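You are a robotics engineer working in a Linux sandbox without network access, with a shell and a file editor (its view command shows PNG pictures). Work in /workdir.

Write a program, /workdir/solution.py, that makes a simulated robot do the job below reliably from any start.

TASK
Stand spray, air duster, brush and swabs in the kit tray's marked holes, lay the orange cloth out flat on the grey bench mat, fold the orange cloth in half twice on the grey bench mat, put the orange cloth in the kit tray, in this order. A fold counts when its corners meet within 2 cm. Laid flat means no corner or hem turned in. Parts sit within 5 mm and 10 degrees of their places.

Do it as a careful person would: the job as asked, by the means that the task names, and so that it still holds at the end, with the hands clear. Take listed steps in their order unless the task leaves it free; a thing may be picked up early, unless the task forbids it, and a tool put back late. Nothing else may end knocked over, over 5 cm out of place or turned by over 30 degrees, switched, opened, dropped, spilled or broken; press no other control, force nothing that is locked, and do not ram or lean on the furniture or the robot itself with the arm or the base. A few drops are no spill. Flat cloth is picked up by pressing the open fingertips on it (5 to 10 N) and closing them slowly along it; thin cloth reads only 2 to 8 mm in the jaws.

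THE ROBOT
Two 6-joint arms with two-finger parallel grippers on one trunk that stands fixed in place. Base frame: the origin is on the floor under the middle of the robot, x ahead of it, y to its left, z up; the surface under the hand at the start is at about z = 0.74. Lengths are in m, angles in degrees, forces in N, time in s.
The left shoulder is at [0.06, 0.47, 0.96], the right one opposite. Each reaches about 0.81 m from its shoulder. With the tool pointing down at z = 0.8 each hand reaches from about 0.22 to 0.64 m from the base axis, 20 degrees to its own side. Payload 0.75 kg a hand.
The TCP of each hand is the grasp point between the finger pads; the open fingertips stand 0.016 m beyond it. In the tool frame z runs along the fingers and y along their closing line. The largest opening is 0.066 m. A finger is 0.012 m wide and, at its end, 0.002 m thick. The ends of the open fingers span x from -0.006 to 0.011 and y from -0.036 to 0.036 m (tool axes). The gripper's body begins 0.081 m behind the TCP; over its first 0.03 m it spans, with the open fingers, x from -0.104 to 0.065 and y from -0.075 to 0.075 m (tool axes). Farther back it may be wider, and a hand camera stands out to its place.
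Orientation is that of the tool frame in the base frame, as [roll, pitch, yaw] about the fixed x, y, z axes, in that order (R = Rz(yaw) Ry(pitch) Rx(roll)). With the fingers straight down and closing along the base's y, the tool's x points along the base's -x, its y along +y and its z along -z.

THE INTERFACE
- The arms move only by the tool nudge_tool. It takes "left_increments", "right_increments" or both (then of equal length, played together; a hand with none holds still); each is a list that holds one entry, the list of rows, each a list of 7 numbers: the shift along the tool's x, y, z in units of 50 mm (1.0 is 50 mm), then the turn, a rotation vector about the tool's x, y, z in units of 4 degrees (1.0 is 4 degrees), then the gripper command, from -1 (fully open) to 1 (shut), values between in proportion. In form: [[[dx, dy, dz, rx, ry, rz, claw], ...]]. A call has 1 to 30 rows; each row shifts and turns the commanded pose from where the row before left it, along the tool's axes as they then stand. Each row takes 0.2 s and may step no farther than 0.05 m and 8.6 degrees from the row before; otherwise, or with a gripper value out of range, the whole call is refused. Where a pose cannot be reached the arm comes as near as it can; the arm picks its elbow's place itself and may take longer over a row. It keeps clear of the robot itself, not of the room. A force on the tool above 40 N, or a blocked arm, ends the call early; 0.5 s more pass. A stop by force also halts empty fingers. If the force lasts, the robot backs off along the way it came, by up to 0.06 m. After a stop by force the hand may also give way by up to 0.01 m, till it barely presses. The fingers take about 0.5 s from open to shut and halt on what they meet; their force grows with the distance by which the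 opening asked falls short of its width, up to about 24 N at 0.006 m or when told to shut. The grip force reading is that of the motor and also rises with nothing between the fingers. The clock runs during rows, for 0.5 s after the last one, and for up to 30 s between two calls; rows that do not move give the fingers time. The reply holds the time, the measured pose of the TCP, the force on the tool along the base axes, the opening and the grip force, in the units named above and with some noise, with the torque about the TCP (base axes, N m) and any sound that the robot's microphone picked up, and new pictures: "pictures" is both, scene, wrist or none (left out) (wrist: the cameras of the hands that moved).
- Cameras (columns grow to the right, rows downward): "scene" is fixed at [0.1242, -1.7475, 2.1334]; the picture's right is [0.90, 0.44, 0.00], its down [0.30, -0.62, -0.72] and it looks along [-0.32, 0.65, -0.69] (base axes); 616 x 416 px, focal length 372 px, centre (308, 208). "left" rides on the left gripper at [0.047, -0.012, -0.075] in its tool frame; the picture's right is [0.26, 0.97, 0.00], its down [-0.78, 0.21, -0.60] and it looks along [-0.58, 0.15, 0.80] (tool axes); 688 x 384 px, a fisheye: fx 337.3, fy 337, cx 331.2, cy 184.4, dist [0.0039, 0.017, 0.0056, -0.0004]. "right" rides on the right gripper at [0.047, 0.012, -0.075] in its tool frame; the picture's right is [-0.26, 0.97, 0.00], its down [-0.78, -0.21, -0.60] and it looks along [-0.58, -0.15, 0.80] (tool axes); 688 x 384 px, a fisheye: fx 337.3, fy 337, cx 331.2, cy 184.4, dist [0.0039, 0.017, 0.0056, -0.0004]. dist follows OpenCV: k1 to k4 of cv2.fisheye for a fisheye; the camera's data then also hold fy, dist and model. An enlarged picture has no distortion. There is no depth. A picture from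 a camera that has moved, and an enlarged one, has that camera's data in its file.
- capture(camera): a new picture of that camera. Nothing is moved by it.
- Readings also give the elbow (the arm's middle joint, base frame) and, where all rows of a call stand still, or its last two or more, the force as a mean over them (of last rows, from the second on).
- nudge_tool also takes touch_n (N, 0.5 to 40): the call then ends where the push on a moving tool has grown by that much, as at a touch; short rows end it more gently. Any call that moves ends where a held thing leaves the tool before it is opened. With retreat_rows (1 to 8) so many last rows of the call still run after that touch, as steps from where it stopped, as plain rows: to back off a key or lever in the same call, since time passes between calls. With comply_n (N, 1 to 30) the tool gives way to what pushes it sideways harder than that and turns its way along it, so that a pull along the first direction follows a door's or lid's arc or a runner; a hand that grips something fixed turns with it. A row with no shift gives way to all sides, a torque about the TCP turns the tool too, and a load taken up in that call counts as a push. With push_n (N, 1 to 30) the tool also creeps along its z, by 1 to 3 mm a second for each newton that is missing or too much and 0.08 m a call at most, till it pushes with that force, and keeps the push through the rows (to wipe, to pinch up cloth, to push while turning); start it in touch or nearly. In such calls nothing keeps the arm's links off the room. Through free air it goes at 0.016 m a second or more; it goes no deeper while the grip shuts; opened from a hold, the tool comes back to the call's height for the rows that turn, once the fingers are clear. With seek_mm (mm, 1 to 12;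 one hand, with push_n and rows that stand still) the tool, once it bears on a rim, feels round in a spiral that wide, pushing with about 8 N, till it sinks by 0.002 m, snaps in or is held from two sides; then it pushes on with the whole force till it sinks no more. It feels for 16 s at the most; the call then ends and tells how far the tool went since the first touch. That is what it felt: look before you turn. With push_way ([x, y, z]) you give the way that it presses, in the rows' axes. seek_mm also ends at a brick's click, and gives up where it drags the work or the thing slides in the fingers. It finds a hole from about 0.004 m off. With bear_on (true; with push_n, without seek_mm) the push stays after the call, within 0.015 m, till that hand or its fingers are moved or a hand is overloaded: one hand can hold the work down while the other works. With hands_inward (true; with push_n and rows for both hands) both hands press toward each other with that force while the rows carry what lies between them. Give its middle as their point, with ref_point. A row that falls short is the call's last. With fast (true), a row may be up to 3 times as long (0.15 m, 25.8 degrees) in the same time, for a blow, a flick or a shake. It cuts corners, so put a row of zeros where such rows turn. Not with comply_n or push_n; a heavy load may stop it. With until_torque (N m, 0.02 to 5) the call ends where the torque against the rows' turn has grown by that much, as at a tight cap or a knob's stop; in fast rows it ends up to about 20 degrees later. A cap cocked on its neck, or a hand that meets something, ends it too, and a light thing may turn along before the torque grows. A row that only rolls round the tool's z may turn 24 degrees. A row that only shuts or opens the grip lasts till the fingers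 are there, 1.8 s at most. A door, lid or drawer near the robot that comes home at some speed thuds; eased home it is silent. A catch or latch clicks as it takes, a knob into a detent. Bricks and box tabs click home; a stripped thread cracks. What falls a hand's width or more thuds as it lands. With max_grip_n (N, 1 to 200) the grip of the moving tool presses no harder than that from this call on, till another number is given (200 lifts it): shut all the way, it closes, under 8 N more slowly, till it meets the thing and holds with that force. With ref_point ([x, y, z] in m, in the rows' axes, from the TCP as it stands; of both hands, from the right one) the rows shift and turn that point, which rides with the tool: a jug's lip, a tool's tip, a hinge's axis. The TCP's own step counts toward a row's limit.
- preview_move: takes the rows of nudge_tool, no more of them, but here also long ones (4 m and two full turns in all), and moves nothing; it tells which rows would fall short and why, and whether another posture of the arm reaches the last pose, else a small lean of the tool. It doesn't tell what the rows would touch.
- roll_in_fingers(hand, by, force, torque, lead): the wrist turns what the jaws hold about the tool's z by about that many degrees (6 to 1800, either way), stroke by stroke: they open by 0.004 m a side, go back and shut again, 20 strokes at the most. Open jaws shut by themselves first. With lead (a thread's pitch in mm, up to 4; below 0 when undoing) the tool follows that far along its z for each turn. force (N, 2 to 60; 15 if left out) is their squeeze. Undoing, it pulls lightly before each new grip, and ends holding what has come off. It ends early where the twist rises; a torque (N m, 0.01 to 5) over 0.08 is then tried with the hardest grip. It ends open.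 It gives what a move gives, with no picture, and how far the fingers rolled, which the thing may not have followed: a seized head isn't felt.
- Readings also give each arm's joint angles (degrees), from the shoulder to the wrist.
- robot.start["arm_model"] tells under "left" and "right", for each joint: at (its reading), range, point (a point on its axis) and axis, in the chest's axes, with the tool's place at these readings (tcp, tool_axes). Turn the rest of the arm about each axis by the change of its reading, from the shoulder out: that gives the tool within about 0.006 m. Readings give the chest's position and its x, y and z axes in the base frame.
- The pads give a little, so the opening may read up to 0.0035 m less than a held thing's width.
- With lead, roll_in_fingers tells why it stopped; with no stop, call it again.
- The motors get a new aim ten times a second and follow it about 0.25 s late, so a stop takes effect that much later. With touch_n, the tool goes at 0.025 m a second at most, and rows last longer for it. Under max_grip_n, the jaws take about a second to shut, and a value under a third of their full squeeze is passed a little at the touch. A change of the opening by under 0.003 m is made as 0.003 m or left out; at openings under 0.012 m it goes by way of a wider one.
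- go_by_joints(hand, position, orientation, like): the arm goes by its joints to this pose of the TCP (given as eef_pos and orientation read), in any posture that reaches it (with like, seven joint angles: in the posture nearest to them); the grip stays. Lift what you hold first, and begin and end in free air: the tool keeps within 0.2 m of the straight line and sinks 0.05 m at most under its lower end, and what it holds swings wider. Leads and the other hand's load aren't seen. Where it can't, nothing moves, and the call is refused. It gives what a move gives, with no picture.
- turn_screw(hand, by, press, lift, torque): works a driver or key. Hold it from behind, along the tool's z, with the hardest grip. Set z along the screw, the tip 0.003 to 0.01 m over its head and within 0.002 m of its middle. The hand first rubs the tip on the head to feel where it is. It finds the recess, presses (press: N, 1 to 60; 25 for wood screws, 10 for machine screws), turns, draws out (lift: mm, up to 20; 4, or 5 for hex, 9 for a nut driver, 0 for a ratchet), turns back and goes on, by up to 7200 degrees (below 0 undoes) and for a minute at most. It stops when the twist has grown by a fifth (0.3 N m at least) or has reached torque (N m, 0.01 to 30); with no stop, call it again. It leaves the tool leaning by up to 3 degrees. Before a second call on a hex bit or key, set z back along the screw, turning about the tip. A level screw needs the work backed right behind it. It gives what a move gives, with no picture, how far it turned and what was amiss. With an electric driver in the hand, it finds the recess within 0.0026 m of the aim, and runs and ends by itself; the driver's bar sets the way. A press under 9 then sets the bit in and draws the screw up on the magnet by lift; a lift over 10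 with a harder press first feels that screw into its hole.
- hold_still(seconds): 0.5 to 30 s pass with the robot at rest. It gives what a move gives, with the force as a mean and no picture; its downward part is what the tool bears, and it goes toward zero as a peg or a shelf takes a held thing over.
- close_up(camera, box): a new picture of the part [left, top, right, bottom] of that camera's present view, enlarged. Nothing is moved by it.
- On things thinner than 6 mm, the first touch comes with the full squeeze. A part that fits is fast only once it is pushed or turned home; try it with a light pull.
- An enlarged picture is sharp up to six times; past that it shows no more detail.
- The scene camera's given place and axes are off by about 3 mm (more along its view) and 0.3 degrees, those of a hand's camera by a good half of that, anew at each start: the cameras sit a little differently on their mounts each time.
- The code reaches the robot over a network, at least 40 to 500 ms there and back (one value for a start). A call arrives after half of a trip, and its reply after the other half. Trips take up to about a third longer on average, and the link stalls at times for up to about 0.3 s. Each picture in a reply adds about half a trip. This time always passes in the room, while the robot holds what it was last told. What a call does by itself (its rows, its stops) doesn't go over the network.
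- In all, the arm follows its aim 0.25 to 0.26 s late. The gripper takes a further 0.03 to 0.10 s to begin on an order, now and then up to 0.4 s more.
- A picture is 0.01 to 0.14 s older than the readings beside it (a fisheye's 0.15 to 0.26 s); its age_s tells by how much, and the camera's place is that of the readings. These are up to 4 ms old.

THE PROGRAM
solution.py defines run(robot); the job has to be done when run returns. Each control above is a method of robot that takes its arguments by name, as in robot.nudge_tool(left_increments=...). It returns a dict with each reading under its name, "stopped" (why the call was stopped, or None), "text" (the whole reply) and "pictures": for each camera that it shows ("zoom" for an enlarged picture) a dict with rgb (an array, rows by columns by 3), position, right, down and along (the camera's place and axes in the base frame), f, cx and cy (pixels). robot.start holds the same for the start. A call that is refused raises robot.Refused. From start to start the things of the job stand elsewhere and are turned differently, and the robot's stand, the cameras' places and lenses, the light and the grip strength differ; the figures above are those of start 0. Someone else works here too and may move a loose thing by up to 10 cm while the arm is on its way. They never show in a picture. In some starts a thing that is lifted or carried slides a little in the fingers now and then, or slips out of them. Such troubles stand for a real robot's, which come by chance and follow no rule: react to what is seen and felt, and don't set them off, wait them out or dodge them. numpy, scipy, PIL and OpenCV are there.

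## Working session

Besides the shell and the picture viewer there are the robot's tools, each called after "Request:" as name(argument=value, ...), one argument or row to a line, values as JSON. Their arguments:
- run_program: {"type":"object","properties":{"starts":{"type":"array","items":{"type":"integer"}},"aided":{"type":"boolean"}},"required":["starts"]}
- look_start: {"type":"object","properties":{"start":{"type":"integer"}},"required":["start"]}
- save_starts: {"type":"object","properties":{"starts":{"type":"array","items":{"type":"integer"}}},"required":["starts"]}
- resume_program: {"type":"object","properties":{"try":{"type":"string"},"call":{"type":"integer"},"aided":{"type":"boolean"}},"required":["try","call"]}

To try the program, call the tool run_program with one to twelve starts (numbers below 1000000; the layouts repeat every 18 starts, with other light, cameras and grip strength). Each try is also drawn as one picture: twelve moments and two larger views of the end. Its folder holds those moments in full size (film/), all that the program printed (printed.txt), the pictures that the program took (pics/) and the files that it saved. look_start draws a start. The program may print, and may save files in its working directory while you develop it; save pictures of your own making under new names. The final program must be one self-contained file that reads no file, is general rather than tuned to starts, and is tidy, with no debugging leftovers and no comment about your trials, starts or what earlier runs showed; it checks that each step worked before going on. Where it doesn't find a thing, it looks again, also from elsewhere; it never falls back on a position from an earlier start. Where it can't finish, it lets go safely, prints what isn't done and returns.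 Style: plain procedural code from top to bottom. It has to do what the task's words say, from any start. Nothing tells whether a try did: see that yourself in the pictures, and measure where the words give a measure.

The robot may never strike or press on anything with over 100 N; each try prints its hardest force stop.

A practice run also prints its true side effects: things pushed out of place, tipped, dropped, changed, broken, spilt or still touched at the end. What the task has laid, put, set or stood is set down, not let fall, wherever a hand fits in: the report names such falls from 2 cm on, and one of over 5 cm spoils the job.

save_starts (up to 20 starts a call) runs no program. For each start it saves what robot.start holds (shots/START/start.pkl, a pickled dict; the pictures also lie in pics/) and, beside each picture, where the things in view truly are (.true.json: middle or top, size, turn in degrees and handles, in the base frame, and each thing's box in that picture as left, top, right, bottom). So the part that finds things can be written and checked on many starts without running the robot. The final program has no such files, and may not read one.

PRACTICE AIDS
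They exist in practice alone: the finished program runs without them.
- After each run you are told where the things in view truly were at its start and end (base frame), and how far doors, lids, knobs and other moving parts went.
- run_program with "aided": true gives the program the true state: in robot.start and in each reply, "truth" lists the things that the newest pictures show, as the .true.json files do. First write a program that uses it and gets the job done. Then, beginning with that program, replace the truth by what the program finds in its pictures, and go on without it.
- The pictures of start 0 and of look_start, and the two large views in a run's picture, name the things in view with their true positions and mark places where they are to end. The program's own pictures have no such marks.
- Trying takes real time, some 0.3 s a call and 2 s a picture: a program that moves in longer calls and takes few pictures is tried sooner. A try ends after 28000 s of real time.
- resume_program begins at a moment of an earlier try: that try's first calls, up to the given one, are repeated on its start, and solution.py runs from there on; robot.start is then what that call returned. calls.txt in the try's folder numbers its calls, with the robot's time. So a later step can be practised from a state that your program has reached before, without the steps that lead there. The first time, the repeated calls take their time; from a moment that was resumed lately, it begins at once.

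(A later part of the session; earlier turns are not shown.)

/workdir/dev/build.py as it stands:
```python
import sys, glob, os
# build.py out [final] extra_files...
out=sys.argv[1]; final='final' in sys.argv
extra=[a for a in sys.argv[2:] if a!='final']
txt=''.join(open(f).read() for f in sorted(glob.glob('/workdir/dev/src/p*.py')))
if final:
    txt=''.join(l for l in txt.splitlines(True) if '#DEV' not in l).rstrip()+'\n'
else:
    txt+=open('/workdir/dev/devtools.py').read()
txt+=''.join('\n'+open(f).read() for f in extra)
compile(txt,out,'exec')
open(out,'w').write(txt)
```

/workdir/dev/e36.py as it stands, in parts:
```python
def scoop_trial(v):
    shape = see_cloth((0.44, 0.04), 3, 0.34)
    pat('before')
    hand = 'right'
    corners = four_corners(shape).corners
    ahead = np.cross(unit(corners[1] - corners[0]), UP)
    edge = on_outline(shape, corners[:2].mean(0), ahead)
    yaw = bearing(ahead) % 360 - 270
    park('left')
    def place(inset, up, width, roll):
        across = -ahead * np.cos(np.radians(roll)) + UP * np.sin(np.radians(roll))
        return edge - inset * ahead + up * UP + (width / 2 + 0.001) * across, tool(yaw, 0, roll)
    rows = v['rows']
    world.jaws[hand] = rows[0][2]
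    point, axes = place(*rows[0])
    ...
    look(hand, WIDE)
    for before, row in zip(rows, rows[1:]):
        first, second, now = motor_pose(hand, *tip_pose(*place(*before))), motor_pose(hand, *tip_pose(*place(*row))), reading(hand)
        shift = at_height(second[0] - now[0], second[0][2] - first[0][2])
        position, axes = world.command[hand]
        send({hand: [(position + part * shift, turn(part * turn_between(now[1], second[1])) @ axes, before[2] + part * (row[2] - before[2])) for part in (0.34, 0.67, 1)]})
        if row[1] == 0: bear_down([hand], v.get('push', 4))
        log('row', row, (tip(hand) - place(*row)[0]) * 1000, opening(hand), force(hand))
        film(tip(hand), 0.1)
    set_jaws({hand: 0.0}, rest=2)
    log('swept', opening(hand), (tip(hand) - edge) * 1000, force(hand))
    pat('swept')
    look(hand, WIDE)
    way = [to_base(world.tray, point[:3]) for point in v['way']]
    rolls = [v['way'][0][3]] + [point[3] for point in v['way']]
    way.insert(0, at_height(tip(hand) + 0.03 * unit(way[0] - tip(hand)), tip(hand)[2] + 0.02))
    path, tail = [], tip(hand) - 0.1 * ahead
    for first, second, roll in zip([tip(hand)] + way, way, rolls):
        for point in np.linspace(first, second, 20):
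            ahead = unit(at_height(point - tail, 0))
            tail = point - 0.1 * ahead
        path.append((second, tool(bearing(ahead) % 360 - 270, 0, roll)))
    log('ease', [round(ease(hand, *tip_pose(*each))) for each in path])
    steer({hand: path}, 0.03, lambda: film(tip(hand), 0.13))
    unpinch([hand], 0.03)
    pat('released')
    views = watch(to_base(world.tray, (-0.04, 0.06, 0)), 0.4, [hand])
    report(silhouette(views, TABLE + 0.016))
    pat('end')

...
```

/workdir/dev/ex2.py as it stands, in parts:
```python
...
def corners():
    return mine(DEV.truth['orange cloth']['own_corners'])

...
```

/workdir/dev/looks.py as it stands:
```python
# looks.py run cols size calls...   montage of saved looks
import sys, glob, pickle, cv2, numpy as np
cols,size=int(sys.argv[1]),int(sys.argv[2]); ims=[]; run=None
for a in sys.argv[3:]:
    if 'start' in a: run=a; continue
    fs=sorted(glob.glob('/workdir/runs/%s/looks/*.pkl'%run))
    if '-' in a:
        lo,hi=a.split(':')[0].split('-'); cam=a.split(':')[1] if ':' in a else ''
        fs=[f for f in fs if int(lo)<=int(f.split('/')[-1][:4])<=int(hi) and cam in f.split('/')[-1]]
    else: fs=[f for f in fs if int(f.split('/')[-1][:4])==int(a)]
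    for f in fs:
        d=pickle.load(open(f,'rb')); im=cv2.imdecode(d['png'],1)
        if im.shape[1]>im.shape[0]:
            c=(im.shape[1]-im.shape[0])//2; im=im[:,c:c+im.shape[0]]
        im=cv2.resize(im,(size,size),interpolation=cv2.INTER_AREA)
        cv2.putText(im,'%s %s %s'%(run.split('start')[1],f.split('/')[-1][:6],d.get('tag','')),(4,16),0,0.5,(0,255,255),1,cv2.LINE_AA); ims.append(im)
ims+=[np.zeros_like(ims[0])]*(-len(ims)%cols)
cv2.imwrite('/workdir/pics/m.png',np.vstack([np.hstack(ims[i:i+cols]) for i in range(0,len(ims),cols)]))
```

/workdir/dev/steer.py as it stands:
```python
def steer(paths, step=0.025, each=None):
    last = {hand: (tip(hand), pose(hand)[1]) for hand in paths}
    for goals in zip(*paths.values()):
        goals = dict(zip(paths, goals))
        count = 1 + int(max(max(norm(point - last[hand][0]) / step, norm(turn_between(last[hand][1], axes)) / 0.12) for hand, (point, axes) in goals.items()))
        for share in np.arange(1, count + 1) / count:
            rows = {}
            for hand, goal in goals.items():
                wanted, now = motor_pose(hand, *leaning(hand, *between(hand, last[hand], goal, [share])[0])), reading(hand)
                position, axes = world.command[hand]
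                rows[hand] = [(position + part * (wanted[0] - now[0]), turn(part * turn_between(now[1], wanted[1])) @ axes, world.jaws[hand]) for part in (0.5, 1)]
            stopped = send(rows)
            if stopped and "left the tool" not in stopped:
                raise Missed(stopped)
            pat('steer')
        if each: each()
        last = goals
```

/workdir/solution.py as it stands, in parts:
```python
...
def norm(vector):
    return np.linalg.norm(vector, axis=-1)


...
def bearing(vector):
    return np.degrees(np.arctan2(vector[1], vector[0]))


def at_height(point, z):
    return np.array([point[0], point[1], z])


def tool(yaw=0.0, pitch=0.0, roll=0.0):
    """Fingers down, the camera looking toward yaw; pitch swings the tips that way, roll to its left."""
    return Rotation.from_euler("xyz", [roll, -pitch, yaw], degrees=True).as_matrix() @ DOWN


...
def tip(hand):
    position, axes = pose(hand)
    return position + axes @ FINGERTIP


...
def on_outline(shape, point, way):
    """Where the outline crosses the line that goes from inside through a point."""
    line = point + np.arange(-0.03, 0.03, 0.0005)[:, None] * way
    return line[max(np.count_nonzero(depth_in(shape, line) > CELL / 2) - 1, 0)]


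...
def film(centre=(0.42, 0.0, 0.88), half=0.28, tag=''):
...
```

```bash
cd /workdir; for r in 075 076; do grep -v " cloth \[" runs/${r}_start4/log.txt | cut -c1-150 | awk 'NR%3==0 || !/PAT steer/'; echo; done; python3 dev/looks.py 6 330 075_start4 6-99 076_start4 6-99
```

```text
[2 505] VARIANT dict(scoop=dict(rows=[(-0.01, 0, 0.046, 35), (0.0, 0, 0.04, 35), (0.008, 0, 0.031, 35), (0.016, 0, 0.022, 35), (0.024, 0.002, 0.013, 3
[5 512] SEEN cover 0.27 mid [421, 41] sides [163, 155, 153, 155] diag [219, 224] bends [67, 70, 74, 71] dent 2 bulge 5 turn 6 
[5 512]   TRUE 0.27 top 0.772 sides [5, 1, 6, 5] diag [6, 5] [[483, 124, 743], [487, 127, 748], [488, 128, 754], [482, 129, 759]] SPREAD 6
[5 512] PAT before K [485, 127, 751] x [-2, 2, 3, -3] y [-3, 0, 1, 2] z [3, 8, 14, 19] SPREAD 6 0.27 0.772 tips [[413, 132, 967], [416, -57, 973]]
[6 514] ease [21, 20, 20, 19, 18]
[9 519] down [-3.6864, -2.7554, -1.9596] [-6.7, -5.9, 6.8]
[11 520] row (0.0, 0, 0.04, 35) [5.0368, -2.8265, -1.1195] 0.0418 [-4.6, -6.7, 9.0]
[13 522] row (0.008, 0, 0.031, 35) [6.1115, -4.2299, -1.6258] 0.0307 [-3.5, -7.0, 7.3]
[15 524] row (0.016, 0, 0.022, 35) [5.8961, -2.6376, -1.5678] 0.0216 [-4.8, -8.7, 7.5]
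[17 525] row (0.024, 0.002, 0.013, 35) [5.754, -3.1315, -1.8333] 0.0144 [-1.8, -7.2, 6.9]
[19 527] swept 0.0082 [3.0217, 28.9293, 7.5458] [-2.02, -8.12, 10.59]
[19 527] PAT swept K [485, 127, 751] x [-2, 2, 3, -4] y [-3, 0, 1, 1] z [3, 8, 14, 20] SPREAD 6 0.25 0.783 tips [[319, 299, 1018], [437, -11, 748]]
[20 527] ease [17, -7, -3, 11, 15, 14, 16]
[22 529] PAT steer K [485, 116, 751] x [-1, 3, 5, -8] y [2, 2, -1, -2] z [3, 8, 14, 20] SPREAD 13 0.25 0.784 tips [[318, 299, 1018], [408, -17, 752]]
[26 533] PAT steer K [488, 65, 752] x [1, 3, 4, -9] y [3, 0, -2, 0] z [3, 8, 14, 21] SPREAD 13 0.24 0.799 tips [[318, 299, 1018], [382, -45, 772]]
[29 536] PAT steer K [469, 0, 752] x [1, 3, 3, -7] y [2, -1, -4, 3] z [3, 8, 14, 21] SPREAD 13 0.24 0.803 tips [[318, 300, 1018], [338, -73, 777]]
[33 539] PAT steer K [433, -56, 751] x [1, 4, 4, -8] y [2, -1, -3, 1] z [3, 8, 14, 20] SPREAD 12 0.22 0.822 tips [[318, 300, 1018], [322, -144, 801]]
[37 542] PAT steer K [414, -100, 751] x [1, 4, 4, -9] y [3, 1, -2, -1] z [3, 8, 14, 20] SPREAD 13 0.22 0.825 tips [[318, 300, 1018], [321, -211, 802]]
[41 546] PAT steer K [406, -151, 760] x [-2, 2, 6, -7] y [3, -2, -2, 1] z [3, 11, 31, 36] SPREAD 13 0.23 0.812 tips [[318, 300, 1018], [324, -272, 792
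[45 549] PAT steer K [401, -195, 770] x [-4, 3, 8, -7] y [7, 2, -5, -3] z [26, 27, 28, 39] SPREAD 16 0.24 0.788 tips [[318, 300, 1018], [321, -323, 76
[51 555] PAT released K [396, -213, 754] x [-3, 3, 8, -7] y [7, 2, -6, -4] z [7, 8, 18, 25] SPREAD 17 0.27 0.775 tips [[318, 300, 1018], [315, -379, 8
[53 558] SEEN cover 0.28 mid [321, -285] sides [154, 156, 156, 155] diag [211, 228] bends [48, 73, 62, 60] dent 3 bulge 12 turn -3 
[53 558]   TRUE 0.27 top 0.775 sides [8, 9, 15, 12] diag [17, 12] [[392, -206, 747], [398, -211, 748], [403, -219, 758], [388, -217, 765]] SPREAD 17
[53 558] PAT end K [396, -213, 754] x [-3, 3, 8, -7] y [7, 2, -6, -4] z [7, 8, 18, 25] SPREAD 17 0.27 0.775 tips [[318, 300, 1018], [272, -338, 1033]]

[2 505] VARIANT dict(scoop=dict(rows=[(-0.01, 0, 0.054, 16), (0.002, 0, 0.043, 20), (0.012, 0, 0.033, 25), (0.022, 0, 0.023, 30), (0.031, 0, 0.013, 30
[5 512] SEEN cover 0.27 mid [421, 41] sides [163, 155, 153, 154] diag [219, 224] bends [67, 71, 77, 70] dent 1 bulge 5 turn 6 
[5 512]   TRUE 0.27 top 0.772 sides [5, 1, 6, 5] diag [6, 5] [[483, 124, 743], [487, 127, 748], [488, 128, 754], [482, 129, 759]] SPREAD 6
[5 512] PAT before K [485, 127, 751] x [-2, 2, 3, -3] y [-3, 0, 1, 2] z [3, 8, 14, 19] SPREAD 6 0.27 0.772 tips [[412, 131, 967], [416, -58, 972]]
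[6 514] ease [16, 17, 18, 18, 17]
[9 519] down [-2.4699, -2.7751, -2.425] [-7.4, -8.1, 7.0]
[11 520] row (0.002, 0, 0.043, 20) [1.9877, 1.5881, -1.9791] 0.0434 [-2.2, -3.5, 10.1]
[13 522] row (0.012, 0, 0.033, 25) [3.1718, -1.2648, -1.977] 0.0326 [-0.3, -3.7, 10.3]
[15 523] row (0.022, 0, 0.023, 30) [3.5897, -1.2151, -1.3593] 0.0242 [2.4, 1.1, 3.8]
[17 524] row (0.031, 0, 0.013, 30) [3.4614, -0.3049, 3.3317] 0.0163 [-2.4, -5.1, 8.0]
[19 526] swept 0.0125 [-0.1449, 38.1135, 8.2357] [-1.14, -3.41, 8.2]
[19 526] PAT swept K [485, 126, 751] x [-2, 3, 3, -3] y [-2, 1, 1, 1] z [3, 8, 14, 20] SPREAD 5 0.25 0.781 tips [[319, 300, 1017], [433, -1, 748]]
[20 526] ease [22, 1, 9, 12, 13, 11, 11]
[22 529] PAT steer K [487, 103, 751] x [-1, 2, 2, -4] y [3, -1, -2, 0] z [3, 7, 14, 20] SPREAD 6 0.24 0.787 tips [[319, 300, 1017], [410, -15, 753]]
[26 532] PAT steer K [478, 39, 751] x [-2, 2, 2, -2] y [3, -2, -2, 1] z [3, 7, 14, 20] SPREAD 6 0.23 0.805 tips [[318, 300, 1017], [374, -46, 774]]
[30 536] PAT steer K [441, -27, 751] x [-2, 1, 2, -1] y [3, -2, -3, 2] z [3, 7, 14, 19] SPREAD 7 0.22 0.816 tips [[318, 300, 1017], [330, -96, 785]]
[34 539] PAT steer K [413, -82, 750] x [-2, 1, 2, -1] y [2, -3, -3, 4] z [3, 7, 14, 18] SPREAD 7 0.21 0.833 tips [[318, 300, 1017], [322, -166, 801]]
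[37 542] PAT steer K [400, -130, 752] x [-3, 1, 4, -1] y [2, -2, -3, 3] z [3, 8, 15, 21] SPREAD 8 0.22 0.834 tips [[318, 300, 1017], [321, -234, 802]]
[41 545] PAT steer K [398, -190, 774] x [-6, 1, 7, -1] y [4, 0, -5, 0] z [29, 30, 33, 43] SPREAD 15 0.22 0.813 tips [[318, 300, 1017], [322, -293, 780
[46 549] PAT steer K [389, -212, 754] x [-6, 0, 6, -1] y [6, 0, -5, -2] z [7, 7, 17, 24] SPREAD 16 0.24 0.791 tips [[318, 300, 1017], [322, -338, 759]
[50 554] PAT released K [389, -226, 754] x [-8, 0, 7, 1] y [9, 1, -6, -4] z [7, 7, 16, 24] SPREAD 21 0.26 0.781 tips [[318, 300, 1017], [314, -372, 80
[52 556] SEEN cover 0.28 mid [322, -305] sides [160, 161, 160, 146] diag [212, 231] bends [51, 66, 68, 47] dent 2 bulge 9 turn 1 
[52 556]   TRUE 0.26 top 0.781 sides [11, 10, 6, 16] diag [21, 5] [[381, -217, 747], [389, -225, 747], [396, -232, 756], [390, -230, 764]] SPREAD 21
[52 556] PAT end K [389, -226, 754] x [-8, 0, 7, 1] y [9, 1, -6, -4] z [7, 7, 16, 24] SPREAD 21 0.26 0.781 tips [[318, 300, 1017], [273, -339, 1032]]
```

View /workdir/pics/m.png

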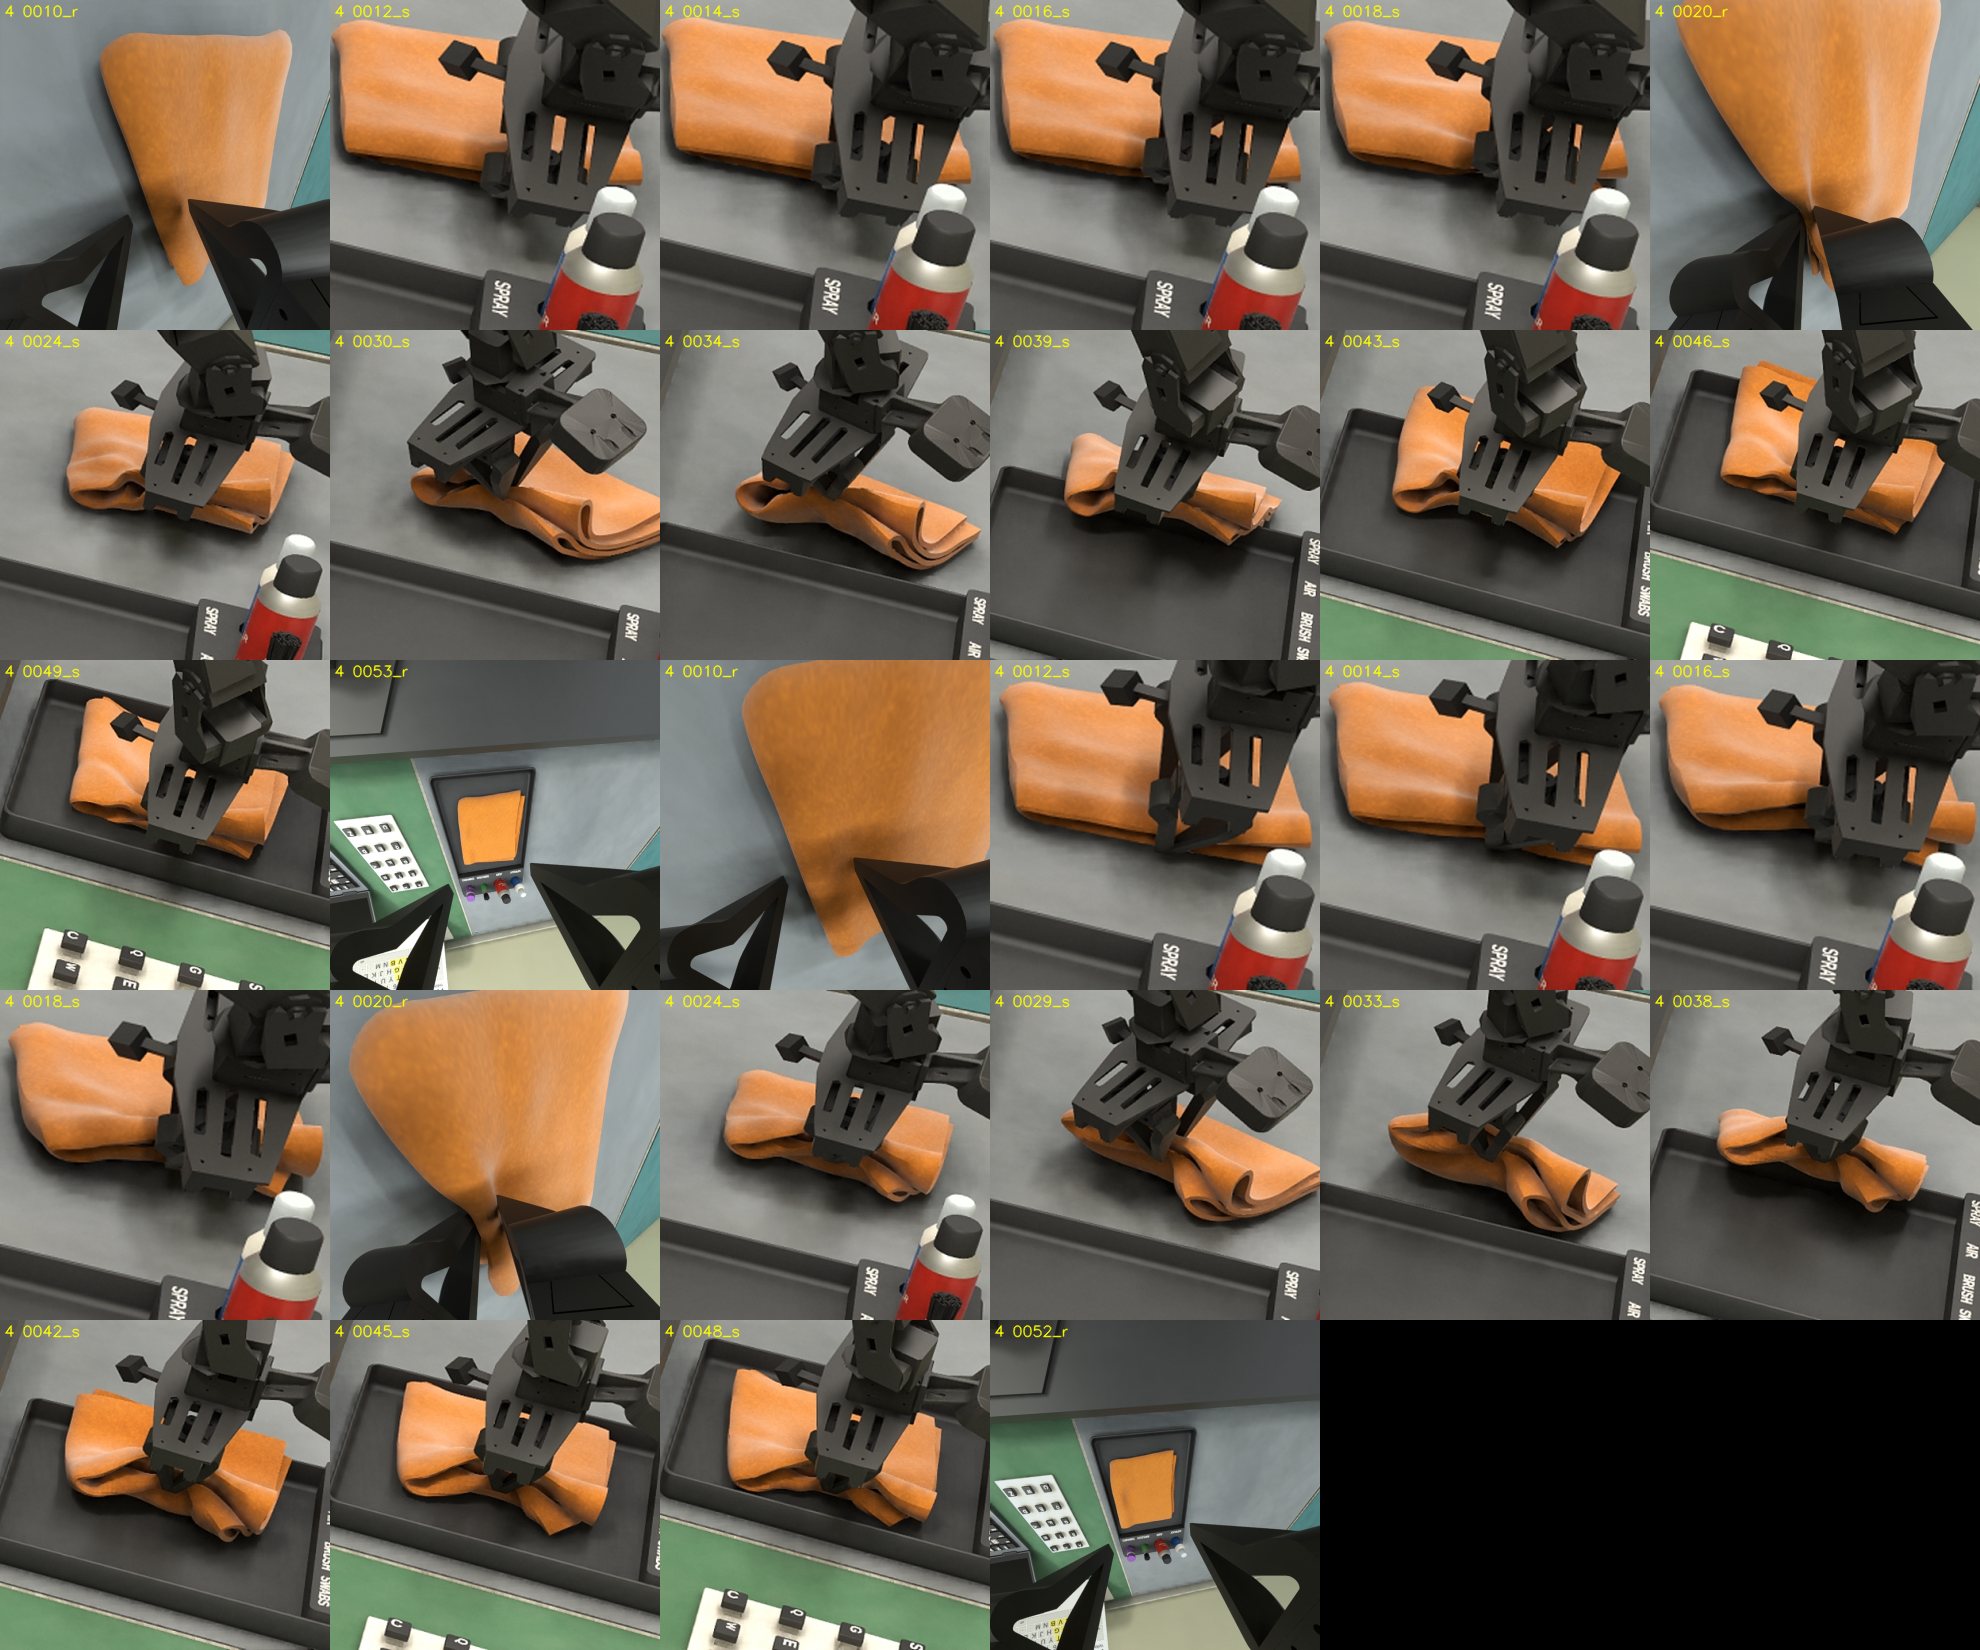

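```bash
cd /workdir
python3 - <<'E'
s=open('/workdir/dev/e36.py').read()
s=s.replace("edge = on_outline(shape, corners[:2].mean(0), ahead)","edge = on_outline(shape, corners[0] + v.get('share', 0.5) * (corners[1] - corners[0]), ahead)")
s=s.replace("""    path, tail = [], tip(hand) - 0.1 * ahead
""","""    path, tail = [], corners[:2].mean(0) - 0.12 * ahead
    arm = at_height(tip(hand) - tail, 0)
    length, skew = norm(arm), bearing(arm) % 360 - bearing(ahead) % 360
""")
s=s.replace("tail = point - 0.1 * ahead","tail = point - length * ahead").replace("tool(bearing(ahead) % 360 - 270, 0, roll)","tool(bearing(ahead) % 360 - 270 - skew, 0, roll)")
s=s.replace("        film(tip(hand), 0.1)\n","")
open('/workdir/dev/e36.py','w').write(s)
E
cat > dev/queue.txt <<'E'
dict(scoop=dict(share=0.74, rows=[(-0.01, 0, 0.05, 26), (0.0, 0, 0.042, 28), (0.009, 0, 0.033, 30), (0.018, 0, 0.023, 32), (0.027, 0.001, 0.013, 32)], way=[(0.0, 0.23, 0.775, 15), (-0.045, 0.16, 0.81, 15), (-0.035, 0.06, 0.81, 20), (-0.022, 0.0, 0.79, 20), (-0.016, -0.03, 0.765, 20), (-0.01, -0.06, 0.757, 20)]))
dict(scoop=dict(share=0.5, rows=[(-0.01, 0, 0.05, 26), (0.0, 0, 0.042, 28), (0.009, 0, 0.033, 30), (0.018, 0, 0.023, 32), (0.027, 0.001, 0.013, 32)], way=[(-0.02, 0.22, 0.775, 15), (-0.035, 0.15, 0.825, 15), (-0.035, 0.06, 0.835, 15), (-0.035, 0.0, 0.82, 10), (-0.035, -0.03, 0.79, 5), (-0.035, -0.055, 0.76, 0)]))
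E
python3 dev/build.py solution.py dev/steer.py dev/e35.py dev/e36.py
```

```text
(no output)
```

Request:
resume_program(
  try="070_start4",
  call=374,
  aided=true,
)

```text
start 4: the program ran to its end; ended at 562 s after 55 calls; force stops 0; side effects: none; picture: runs/077_start4/film.png
truly, at the start (base frame, m): screen spray bottle middle [0.259, 0.098, 0.795], turned 136.0 degrees; air duster can middle [0.602, 0.207, 0.802], turned -110.0 degrees; keyboard brush middle [0.29, 0.163, 0.788], turned -58.0 degrees; swab tube middle [0.378, 0.142, 0.783], turned -144.0 degrees; orange cloth middle [0.449, -0.031, 0.759], its own corners [[0.348, 0.009, 0.767], [0.433, -0.053, 0.743], [0.527, -0.183, 0.748], [0.535, 0.1, 0.745]], 38% lying open; grey bench mat top [0.484, -0.048, 0.74], turned -90.0 degrees; kit tray top [0.315, -0.29, 0.744], turned -90.0 degrees; kit tray middle [0.355, -0.29, 0.757], turned -90.0 degrees
truly, at the end (base frame, m): screen spray bottle middle [0.473, -0.211, 0.799], turned 98.0 degrees; air duster can middle [0.471, -0.267, 0.806], turned -105.0 degrees; keyboard brush middle [0.471, -0.323, 0.792], turned -67.0 degrees; swab tube middle [0.471, -0.371, 0.787], turned -132.0 degrees; orange cloth middle [0.334, -0.271, 0.758], its own corners [[0.419, -0.234, 0.747], [0.422, -0.24, 0.746], [0.424, -0.246, 0.75], [0.429, -0.255, 0.778]], 26% lying open; kit tray top [0.315, -0.29, 0.744], turned -90.0 degrees; kit tray middle [0.355, -0.29, 0.757], turned -90.0 degrees; key cap middle [0.275, -0.527, 0.757], turned 0.0 degrees; key cap middle [0.315, -0.527, 0.757], turned -90.0 degrees; key cap middle [0.355, -0.527, 0.757], turned -90.0 degrees; key cap middle [0.395, -0.527, 0.757], turned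 -90.0 degrees; key cap middle [0.275, -0.565, 0.757], turned -90.0 degrees; key cap middle [0.315, -0.565, 0.757], turned -90.0 degrees; key cap middle [0.355, -0.565, 0.757], turned 0.0 degrees; key cap middle [0.435, -0.527, 0.757], turned -90.0 degrees; white drying board middle [0.355, -0.565, 0.749], turned -90.0 degrees
```

Request:
resume_program(
  try="070_start4",
  call=374,
  aided=true,
)

```text
start 4: the program ran to its end; ended at 567 s after 51 calls; force stops 0; side effects: none; picture: runs/078_start4/film.png
truly, at the start (base frame, m): screen spray bottle middle [0.259, 0.098, 0.795], turned 136.0 degrees; air duster can middle [0.602, 0.207, 0.802], turned -110.0 degrees; keyboard brush middle [0.29, 0.163, 0.788], turned -58.0 degrees; swab tube middle [0.378, 0.142, 0.783], turned -144.0 degrees; orange cloth middle [0.449, -0.031, 0.759], its own corners [[0.348, 0.009, 0.767], [0.433, -0.053, 0.743], [0.527, -0.183, 0.748], [0.535, 0.1, 0.745]], 38% lying open; grey bench mat top [0.484, -0.048, 0.74], turned -90.0 degrees; kit tray top [0.315, -0.29, 0.744], turned -90.0 degrees; kit tray middle [0.355, -0.29, 0.757], turned -90.0 degrees
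truly, at the end (base frame, m): screen spray bottle middle [0.473, -0.211, 0.799], turned 98.0 degrees; air duster can middle [0.471, -0.267, 0.806], turned -105.0 degrees; keyboard brush middle [0.471, -0.323, 0.792], turned -67.0 degrees; swab tube middle [0.471, -0.371, 0.787], turned -132.0 degrees; orange cloth middle [0.322, -0.284, 0.756], its own corners [[0.397, -0.214, 0.747], [0.402, -0.221, 0.75], [0.406, -0.221, 0.758], [0.398, -0.217, 0.763]], 26% lying open; kit tray top [0.315, -0.29, 0.744], turned -90.0 degrees; kit tray middle [0.355, -0.29, 0.757], turned -90.0 degrees; key cap middle [0.275, -0.527, 0.757], turned 0.0 degrees; key cap middle [0.315, -0.527, 0.757], turned -90.0 degrees; key cap middle [0.355, -0.527, 0.757], turned -90.0 degrees; key cap middle [0.395, -0.527, 0.757], turned -90.0 degrees; key cap middle [0.275, -0.565, 0.757], turned -90.0 degrees; key cap middle [0.315, -0.565, 0.757], turned -90.0 degrees; key cap middle [0.355, -0.565, 0.757], turned 0.0 degrees; key cap middle [0.435, -0.527, 0.757], turned -90.0 degrees; white drying board middle [0.355, -0.565, 0.749], turned -90.0 degrees
```

```bash
cd /workdir; for r in 077 078; do grep -v " cloth \[\| row " runs/${r}_start4/log.txt | cut -c1-110 | awk 'NR%2==0 || !/PAT steer/' | tail -n +5; echo; done; python3 dev/looks.py 5 330 077_start4 25-99 078_start4 25-99
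```

```text
[6 514] ease [13, 13, 12, 12, 11]
[10 519] down [-1.7645, -2.2487, -2.313] [-7.1, -7.7, 7.6]
[16 527] swept 0.0096 [-0.6464, 31.166, 7.0277] [-2.69, -6.37, 11.77]
[16 527] PAT swept K [485, 127, 751] x [-2, 2, 3, -3] y [-3, 0, 1, 1] z [3, 8, 14, 20] SPREAD 6 0.25 0.774 tip
[17 527] ease [15, 21, 17, 5, 7, 6, 8]
[18 528] PAT steer K [485, 126, 751] x [-2, 2, 3, -3] y [-2, 0, 1, 1] z [3, 8, 14, 20] SPREAD 6 0.25 0.777 tip
[20 530] PAT steer K [488, 112, 750] x [-3, 2, 4, -4] y [3, -2, -1, 0] z [3, 6, 13, 20] SPREAD 8 0.23 0.786 ti
[23 532] PAT steer K [490, 96, 750] x [-3, 2, 4, -4] y [1, -5, 0, 3] z [3, 5, 14, 20] SPREAD 9 0.22 0.805 tips
[25 534] PAT steer K [490, 64, 750] x [-3, 2, 4, -2] y [2, -5, -1, 5] z [3, 5, 13, 19] SPREAD 10 0.21 0.804 ti
[27 536] PAT steer K [484, 30, 750] x [-3, 0, 3, -1] y [3, -5, -2, 5] z [3, 5, 13, 19] SPREAD 10 0.21 0.804 ti
[29 539] PAT steer K [473, -6, 750] x [-2, -1, 3, 1] y [4, -6, -3, 5] z [3, 5, 13, 19] SPREAD 11 0.21 0.807 ti
[32 541] PAT steer K [452, -66, 750] x [-2, -2, 2, 1] y [5, -5, -4, 4] z [3, 5, 13, 20] SPREAD 10 0.21 0.826 t
[34 543] PAT steer K [426, -115, 750] x [-2, -2, 2, 1] y [5, -4, -4, 4] z [3, 5, 12, 19] SPREAD 9 0.21 0.842 t
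[37 545] PAT steer K [425, -140, 750] x [-3, -1, 3, 1] y [5, -4, -4, 3] z [3, 5, 12, 20] SPREAD 10 0.21 0.844 
[39 547] PAT steer K [422, -166, 757] x [-5, -2, 5, 2] y [6, -5, -5, 3] z [3, 9, 21, 34] SPREAD 14 0.22 0.84 t
[42 550] PAT steer K [426, -180, 774] x [-5, 0, 2, 2] y [7, 1, -2, -5] z [27, 28, 32, 50] SPREAD 13 0.24 0.832
[45 552] PAT steer K [425, -215, 756] x [-5, -1, 1, 5] y [9, 4, -1, -11] z [8, 7, 11, 38] SPREAD 22 0.24 0.809
[48 554] PAT steer K [425, -231, 755] x [-5, -1, 1, 5] y [8, 3, -2, -8] z [7, 7, 10, 37] SPREAD 18 0.24 0.798 
[52 559] PAT released K [426, -247, 755] x [-4, -1, 0, 5] y [10, 4, -2, -11] z [7, 6, 10, 38] SPREAD 23 0.26 0
[54 562] SEEN cover 0.28 mid [339, -275] sides [155, 161, 160, 154] diag [213, 232] bends [54, 70, 68, 49] den
[54 562]   TRUE 0.26 top 0.792 sides [7, 6, 10, 23] diag [13, 17] [[421, -237, 747], [424, -243, 746], [426, -
[54 562] PAT end K [426, -247, 755] x [-4, -1, 0, 5] y [10, 4, -2, -11] z [7, 6, 10, 38] SPREAD 23 0.26 0.792 

[6 514] ease [20, 19, 19, 18, 18]
[9 519] down [-2.9605, -3.67, -2.2235] [-3.8, -4.9, 3.4]
[16 527] swept 0.0125 [-3.3178, 34.6648, 8.4161] [-2.04, -2.96, 8.35]
[16 527] PAT swept K [485, 127, 751] x [-2, 2, 3, -3] y [-3, 0, 1, 2] z [3, 8, 14, 19] SPREAD 6 0.25 0.783 tip
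[17 527] ease [21, 18, 20, 22, 23, 20, 16]
[18 528] PAT steer K [485, 126, 751] x [-2, 2, 3, -3] y [-2, 1, 1, 1] z [3, 8, 14, 20] SPREAD 5 0.25 0.783 tip
[20 530] PAT steer K [488, 102, 751] x [-1, 2, 3, -3] y [3, -1, -2, 0] z [3, 8, 14, 20] SPREAD 6 0.24 0.783 ti
[23 532] PAT steer K [489, 76, 751] x [-1, 1, 2, -2] y [2, -2, -2, 1] z [3, 7, 14, 20] SPREAD 5 0.23 0.798 tip
[25 534] PAT steer K [478, 16, 751] x [0, 1, 2, -2] y [3, -2, -3, 1] z [3, 7, 14, 20] SPREAD 6 0.23 0.798 tips
[28 537] PAT steer K [456, -31, 751] x [-1, 1, 2, -1] y [3, -3, -3, 3] z [3, 7, 14, 19] SPREAD 5 0.23 0.816 ti
[30 539] PAT steer K [429, -84, 750] x [-2, 0, 2, -1] y [1, -3, -2, 4] z [3, 7, 13, 18] SPREAD 7 0.2 0.848 tip
[33 541] PAT steer K [420, -117, 750] x [-1, 0, 2, -1] y [0, -3, -2, 4] z [3, 7, 13, 18] SPREAD 7 0.19 0.854 t
[35 543] PAT steer K [410, -144, 752] x [-2, 1, 3, -1] y [0, -3, -1, 4] z [3, 9, 15, 21] SPREAD 6 0.2 0.857 ti
[38 545] PAT steer K [408, -167, 773] x [-3, 1, 4, -1] y [3, -2, -1, 1] z [21, 30, 37, 43] SPREAD 8 0.22 0.848
[41 548] PAT steer K [405, -201, 755] x [-2, 1, 4, -3] y [1, -3, -3, 4] z [7, 11, 18, 23] SPREAD 10 0.22 0.83 
[44 550] PAT steer K [404, -212, 754] x [-3, 1, 5, -3] y [3, -3, -3, 3] z [7, 10, 18, 23] SPREAD 10 0.24 0.797
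[48 564] PAT released K [403, -221, 754] x [-4, 1, 5, -3] y [4, -3, -3, 1] z [7, 10, 18, 23] SPREAD 11 0.26 0.
[50 567] SEEN cover 0.27 mid [326, -288] sides [153, 162, 158, 146] diag [209, 228] bends [53, 70, 53, 48] den
[50 567]   TRUE 0.26 top 0.779 sides [9, 4, 9, 3] diag [11, 6] [[399, -217, 747], [404, -224, 750], [408, -224
[50 567] PAT end K [403, -221, 754] x [-4, 1, 5, -3] y [4, -3, -3, 1] z [7, 10, 18, 23] SPREAD 11 0.26 0.779 t
```

View /workdir/pics/m.png

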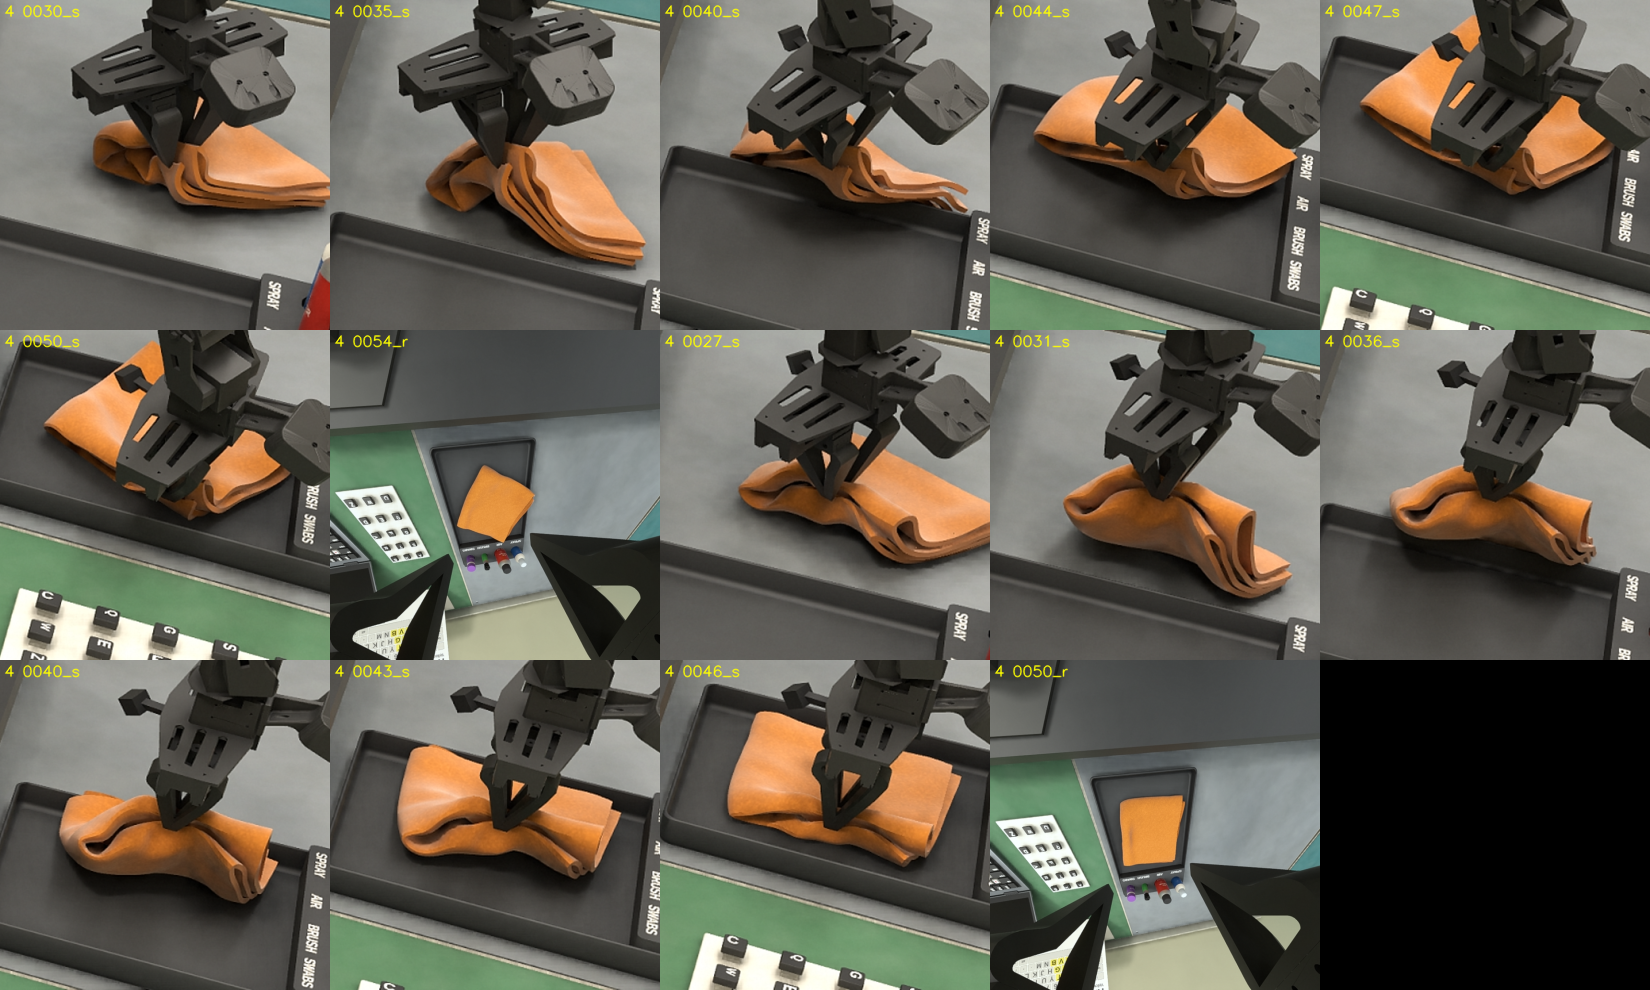

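```bash
cd /workdir; tail -8 runs/078_start4/calls.txt; grep -n "press(\|rise(\|drift" dev/src/*.py | cut -c1-150; cat dev/src/p45*.py
```

```text
418 548.7 s close_up
419 549.8 s nudge_tool
420 551.0 s nudge_tool
421 551.1 s close_up
422 562.6 s nudge_tool
423 564.4 s nudge_tool
424 566.6 s nudge_tool
425 566.8 s close_up
dev/src/p20_move.py:94:def press(hand, newtons, widths, **options):
dev/src/p20_move.py:95:    """Presses straight down while the jaws go through these openings. Call rise() afterwards."""
dev/src/p20_move.py:103:def rise(hand, goal, step=0.015):
dev/src/p65_pinch.py:131:def shut(hands, push, drift=np.zeros(3)):
dev/src/p65_pinch.py:132:    """Shuts the jaws slowly while they press on the cloth; the tool drifts by this much for each metre that they close."""
dev/src/p65_pinch.py:137:        if not send({hand: [(world.command[hand][0] + drift * max(width - max(each, 0.012), 0), world.command[hand][1], each)
# ---------------------------------------------------------------- what is in the way

HEAP_CELL = 0.005


def box_points(xs, ys, zs):
    return np.array(list(product(*(np.linspace(low, high, int((high - low) / 0.016) + 2) for low, high in (xs, ys, zs)))))


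HAND_POINTS = np.vstack([box_points((-0.03, 0.03), (-0.075, 0.075), (-0.09, -0.076)),
                         box_points((0.043, 0.068), (-0.025, 0.025), (-0.085, -0.072)),
                         box_points((-0.117, -0.06), (-0.025, 0.025), (-0.11, -0.097))])
FINGER_POINTS = np.array([FINGER[corner] + share * (FINGER[corner + 4] - FINGER[corner])
                          for corner in range(4) for share in np.linspace(0, 1, 7)])


def hand_points(width):
    fingers = FINGER_POINTS + [0, width / 2, 0]
    return np.vstack([fingers, fingers * [1, -1, 1], HAND_POINTS])


def item_points(name, place):
    """Points round an item's foot and its middle."""
    foot, axis = place
    first = unit(np.cross(axis, (0.6, 0.8, 0.01)))
    ring = np.array([turn(axis * angle) @ first for angle in np.arange(8) * np.pi / 4]) * ITEMS[name].radius
    return np.vstack([foot + ring + height * axis for height in (0, 0.025, 0.05)])


def cloth_votes(views, points):
    """The share of the views that show the cloth's colour at each point, of those that see it, and how many do."""
    seen = orange = 0.0
    for view in views:
        pixels = project(view, points)
        clear = sample(view.clear, pixels) > 0.99
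        seen, orange = seen + clear, orange + (clear & (sample(tint(view, "cloth"), pixels) > 1))
    return orange / np.maximum(seen, 1), seen


def map_heap(views):
    """Notes, level by level, how far each place on the mat is from the cloth."""
    reach = np.add(MAT_HALF, 0.1)
    world.heap, filled = [], True
    for height in (0.004, 0.018, 0.032, 0.046):
        grid = to_base(world.mat, level_grid(-reach, reach, TABLE + height, HEAP_CELL))
        filled = cv2.morphologyEx((filled & (cloth_votes(views, grid)[0] > 0.55)).astype(np.uint8),
                                  cv2.MORPH_OPEN, np.ones((2, 2))) > 0
        distances = cv2.distanceTransform((~filled).astype(np.uint8), cv2.DIST_L2, 3) * HEAP_CELL
        world.heap.append((TABLE + height + 0.016, np.minimum(distances, 1)))


def box_distance(points, low, high):
    return norm(np.maximum(np.maximum(np.subtract(low, points), points - high), 0))


def cloth_distance(points):
    cells = (to_frame(world.mat, points)[..., :2] + np.add(MAT_HALF, 0.1)) / HEAP_CELL
    distance = np.ones(points.shape[:-1])
    for top, distances in world.heap:
        rows, columns = (np.clip(np.round(cells[..., k]).astype(int), 0, distances.shape[k] - 1) for k in (0, 1))
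        distance = np.minimum(distance, np.hypot(distances[rows, columns], np.maximum(points[..., 2] - top, 0)))
    return distance


def basin_depth(points):
    """How far inside the walls of the tray's basin each point is, seen from above; below 0 it is outside."""
    return (BASIN_HALF - abs(to_frame(world.tray, points)[..., :2] - (BASIN_X, 0))).min(-1)


def room(points, skip=None, cloth=True):
    """How far each point is from the robot's platform, the wall, the tray, the cloth and the items."""
    points = np.asarray(points, float)
    tray = box_distance(to_frame(world.tray, points), (*np.negative(TRAY_HALF), 0), (*TRAY_HALF, RACK_TOP))
    distances = [box_distance(points, (-1, -1, PLATFORM_Z[0]), (PLATFORM_FRONT, 1, PLATFORM_Z[1])),
                 MAT_HALF[0] - to_frame(world.mat, points)[..., 0], np.hypot(tray, np.maximum(basin_depth(points), 0))]
    if cloth:
        distances.append(cloth_distance(points))
    for name, (foot, axis) in world.places.items():
        if name != skip:
            item = ITEMS[name]
            along = (points - foot) @ axis
            sideways = norm(points - foot - along[..., None] * axis)
            distances += [np.hypot(np.maximum(sideways - radius, 0), np.maximum(np.maximum(along - top, -along), 0))
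                          for radius, top in ((max(item.radius, item.cap), item.height - 0.018), (item.cap, item.height))]
    return np.min(distances, 0)


def swept(points, poses):
    """Points given in the tool's axes, at each of the poses."""
    return np.array([position + points @ axes.T for position, axes in poses])


def route_margin(hand, path, points, skip):
    """By how much a path keeps clear of things and within reach; below 0 it falls short of what is wanted."""
    poses = [path[0]]
    for first, second in zip(path, path[1:]):
        swing = norm(tool_angles(hand, first[1]) - tool_angles(hand, second[1]))
        count = int(norm(second[0] - first[0]) / 0.015 + swing / 8) + 1
        poses += between(hand, first, second, np.arange(1, count + 1) / count)
    cloud = swept(points, poses)
    gaps = np.minimum(room(cloud, skip), cloud[..., 2] - TABLE).min(1)
    places = np.array([position for position, _ in poses])
    wanted = np.min([gaps[end] - 0.002 + 0.15 * norm((places - places[end])[:, :2]) for end in (0, -1)], 0)
    reach = np.array([ease(hand, *each) for each in poses[::2] + poses[-1:]])
    return min((gaps - np.minimum(wanted, 0.022)).min(), 0.002 * (reach.min() - min(reach[0], reach[-1], 2)))


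def route(hand, start, goal, points, skip=None):
    """A way from one pose to another over whatever is between, no higher than it has to be, and its margin."""
    def over(end, level, inward):
        return at_height(end[0] + inward * unit(at_height(SHOULDER[hand] - end[0], 0)), max(end[0][2], level)), end[1]

    best = -np.inf, [goal]
    for first, last in ((0, 0), (0.05, 0), (0, 0.05), (0.05, 0.05), (0.12, 0.12)):
        for level in np.arange(min(start[0][2], goal[0][2]), max(start[0][2], goal[0][2], 1.0), 0.025):
            path = [over(start, start[0][2] + 0.03, 0)] * (first > 0) + [over(start, level, first), over(goal, level, last)]
            path += [over(goal, goal[0][2] + 0.03, 0)] * (last > 0) + [goal]
            margin = route_margin(hand, [start] + path, points, skip)
            if margin >= 0:
                return margin, path
            best = max(best, (margin, path), key=lambda option: option[0])
    return best


def travel(hand, goal, points=None, skip=None, step=0.035, rest=0):
    """Takes a hand to a pose by a clear way. Returns why it stopped, or None."""
    margin, path = route(hand, pose(hand), goal, hand_points(world.jaws[hand]) if points is None else points, skip)
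    log("route", margin, len(path)) if margin < 0 else 0  #DEV
    path = [way for before, way in zip([pose(hand)] + path, path) if way is goal or norm(way[0] - before[0]) > 1e-4]
    return move({hand: path}, step, rest)


def park(*hands):
    """Takes empty hands up and aside."""
    paths = {}
    for hand in hands:
        position, axes = pose(hand)
        paths[hand] = [(at_height(position, max(position[2], 0.93)), axes), mirrored(hand, 0.32, 0.30, 1.04, -35, 12, 0)]
    move(paths, 0.045, rest=1)


def make_way(hand):
    """Has the other hand out of this one's way."""
    if pose(OTHER[hand])[0][1] * SIDE[OTHER[hand]] < 0.28:
        park(OTHER[hand])
```

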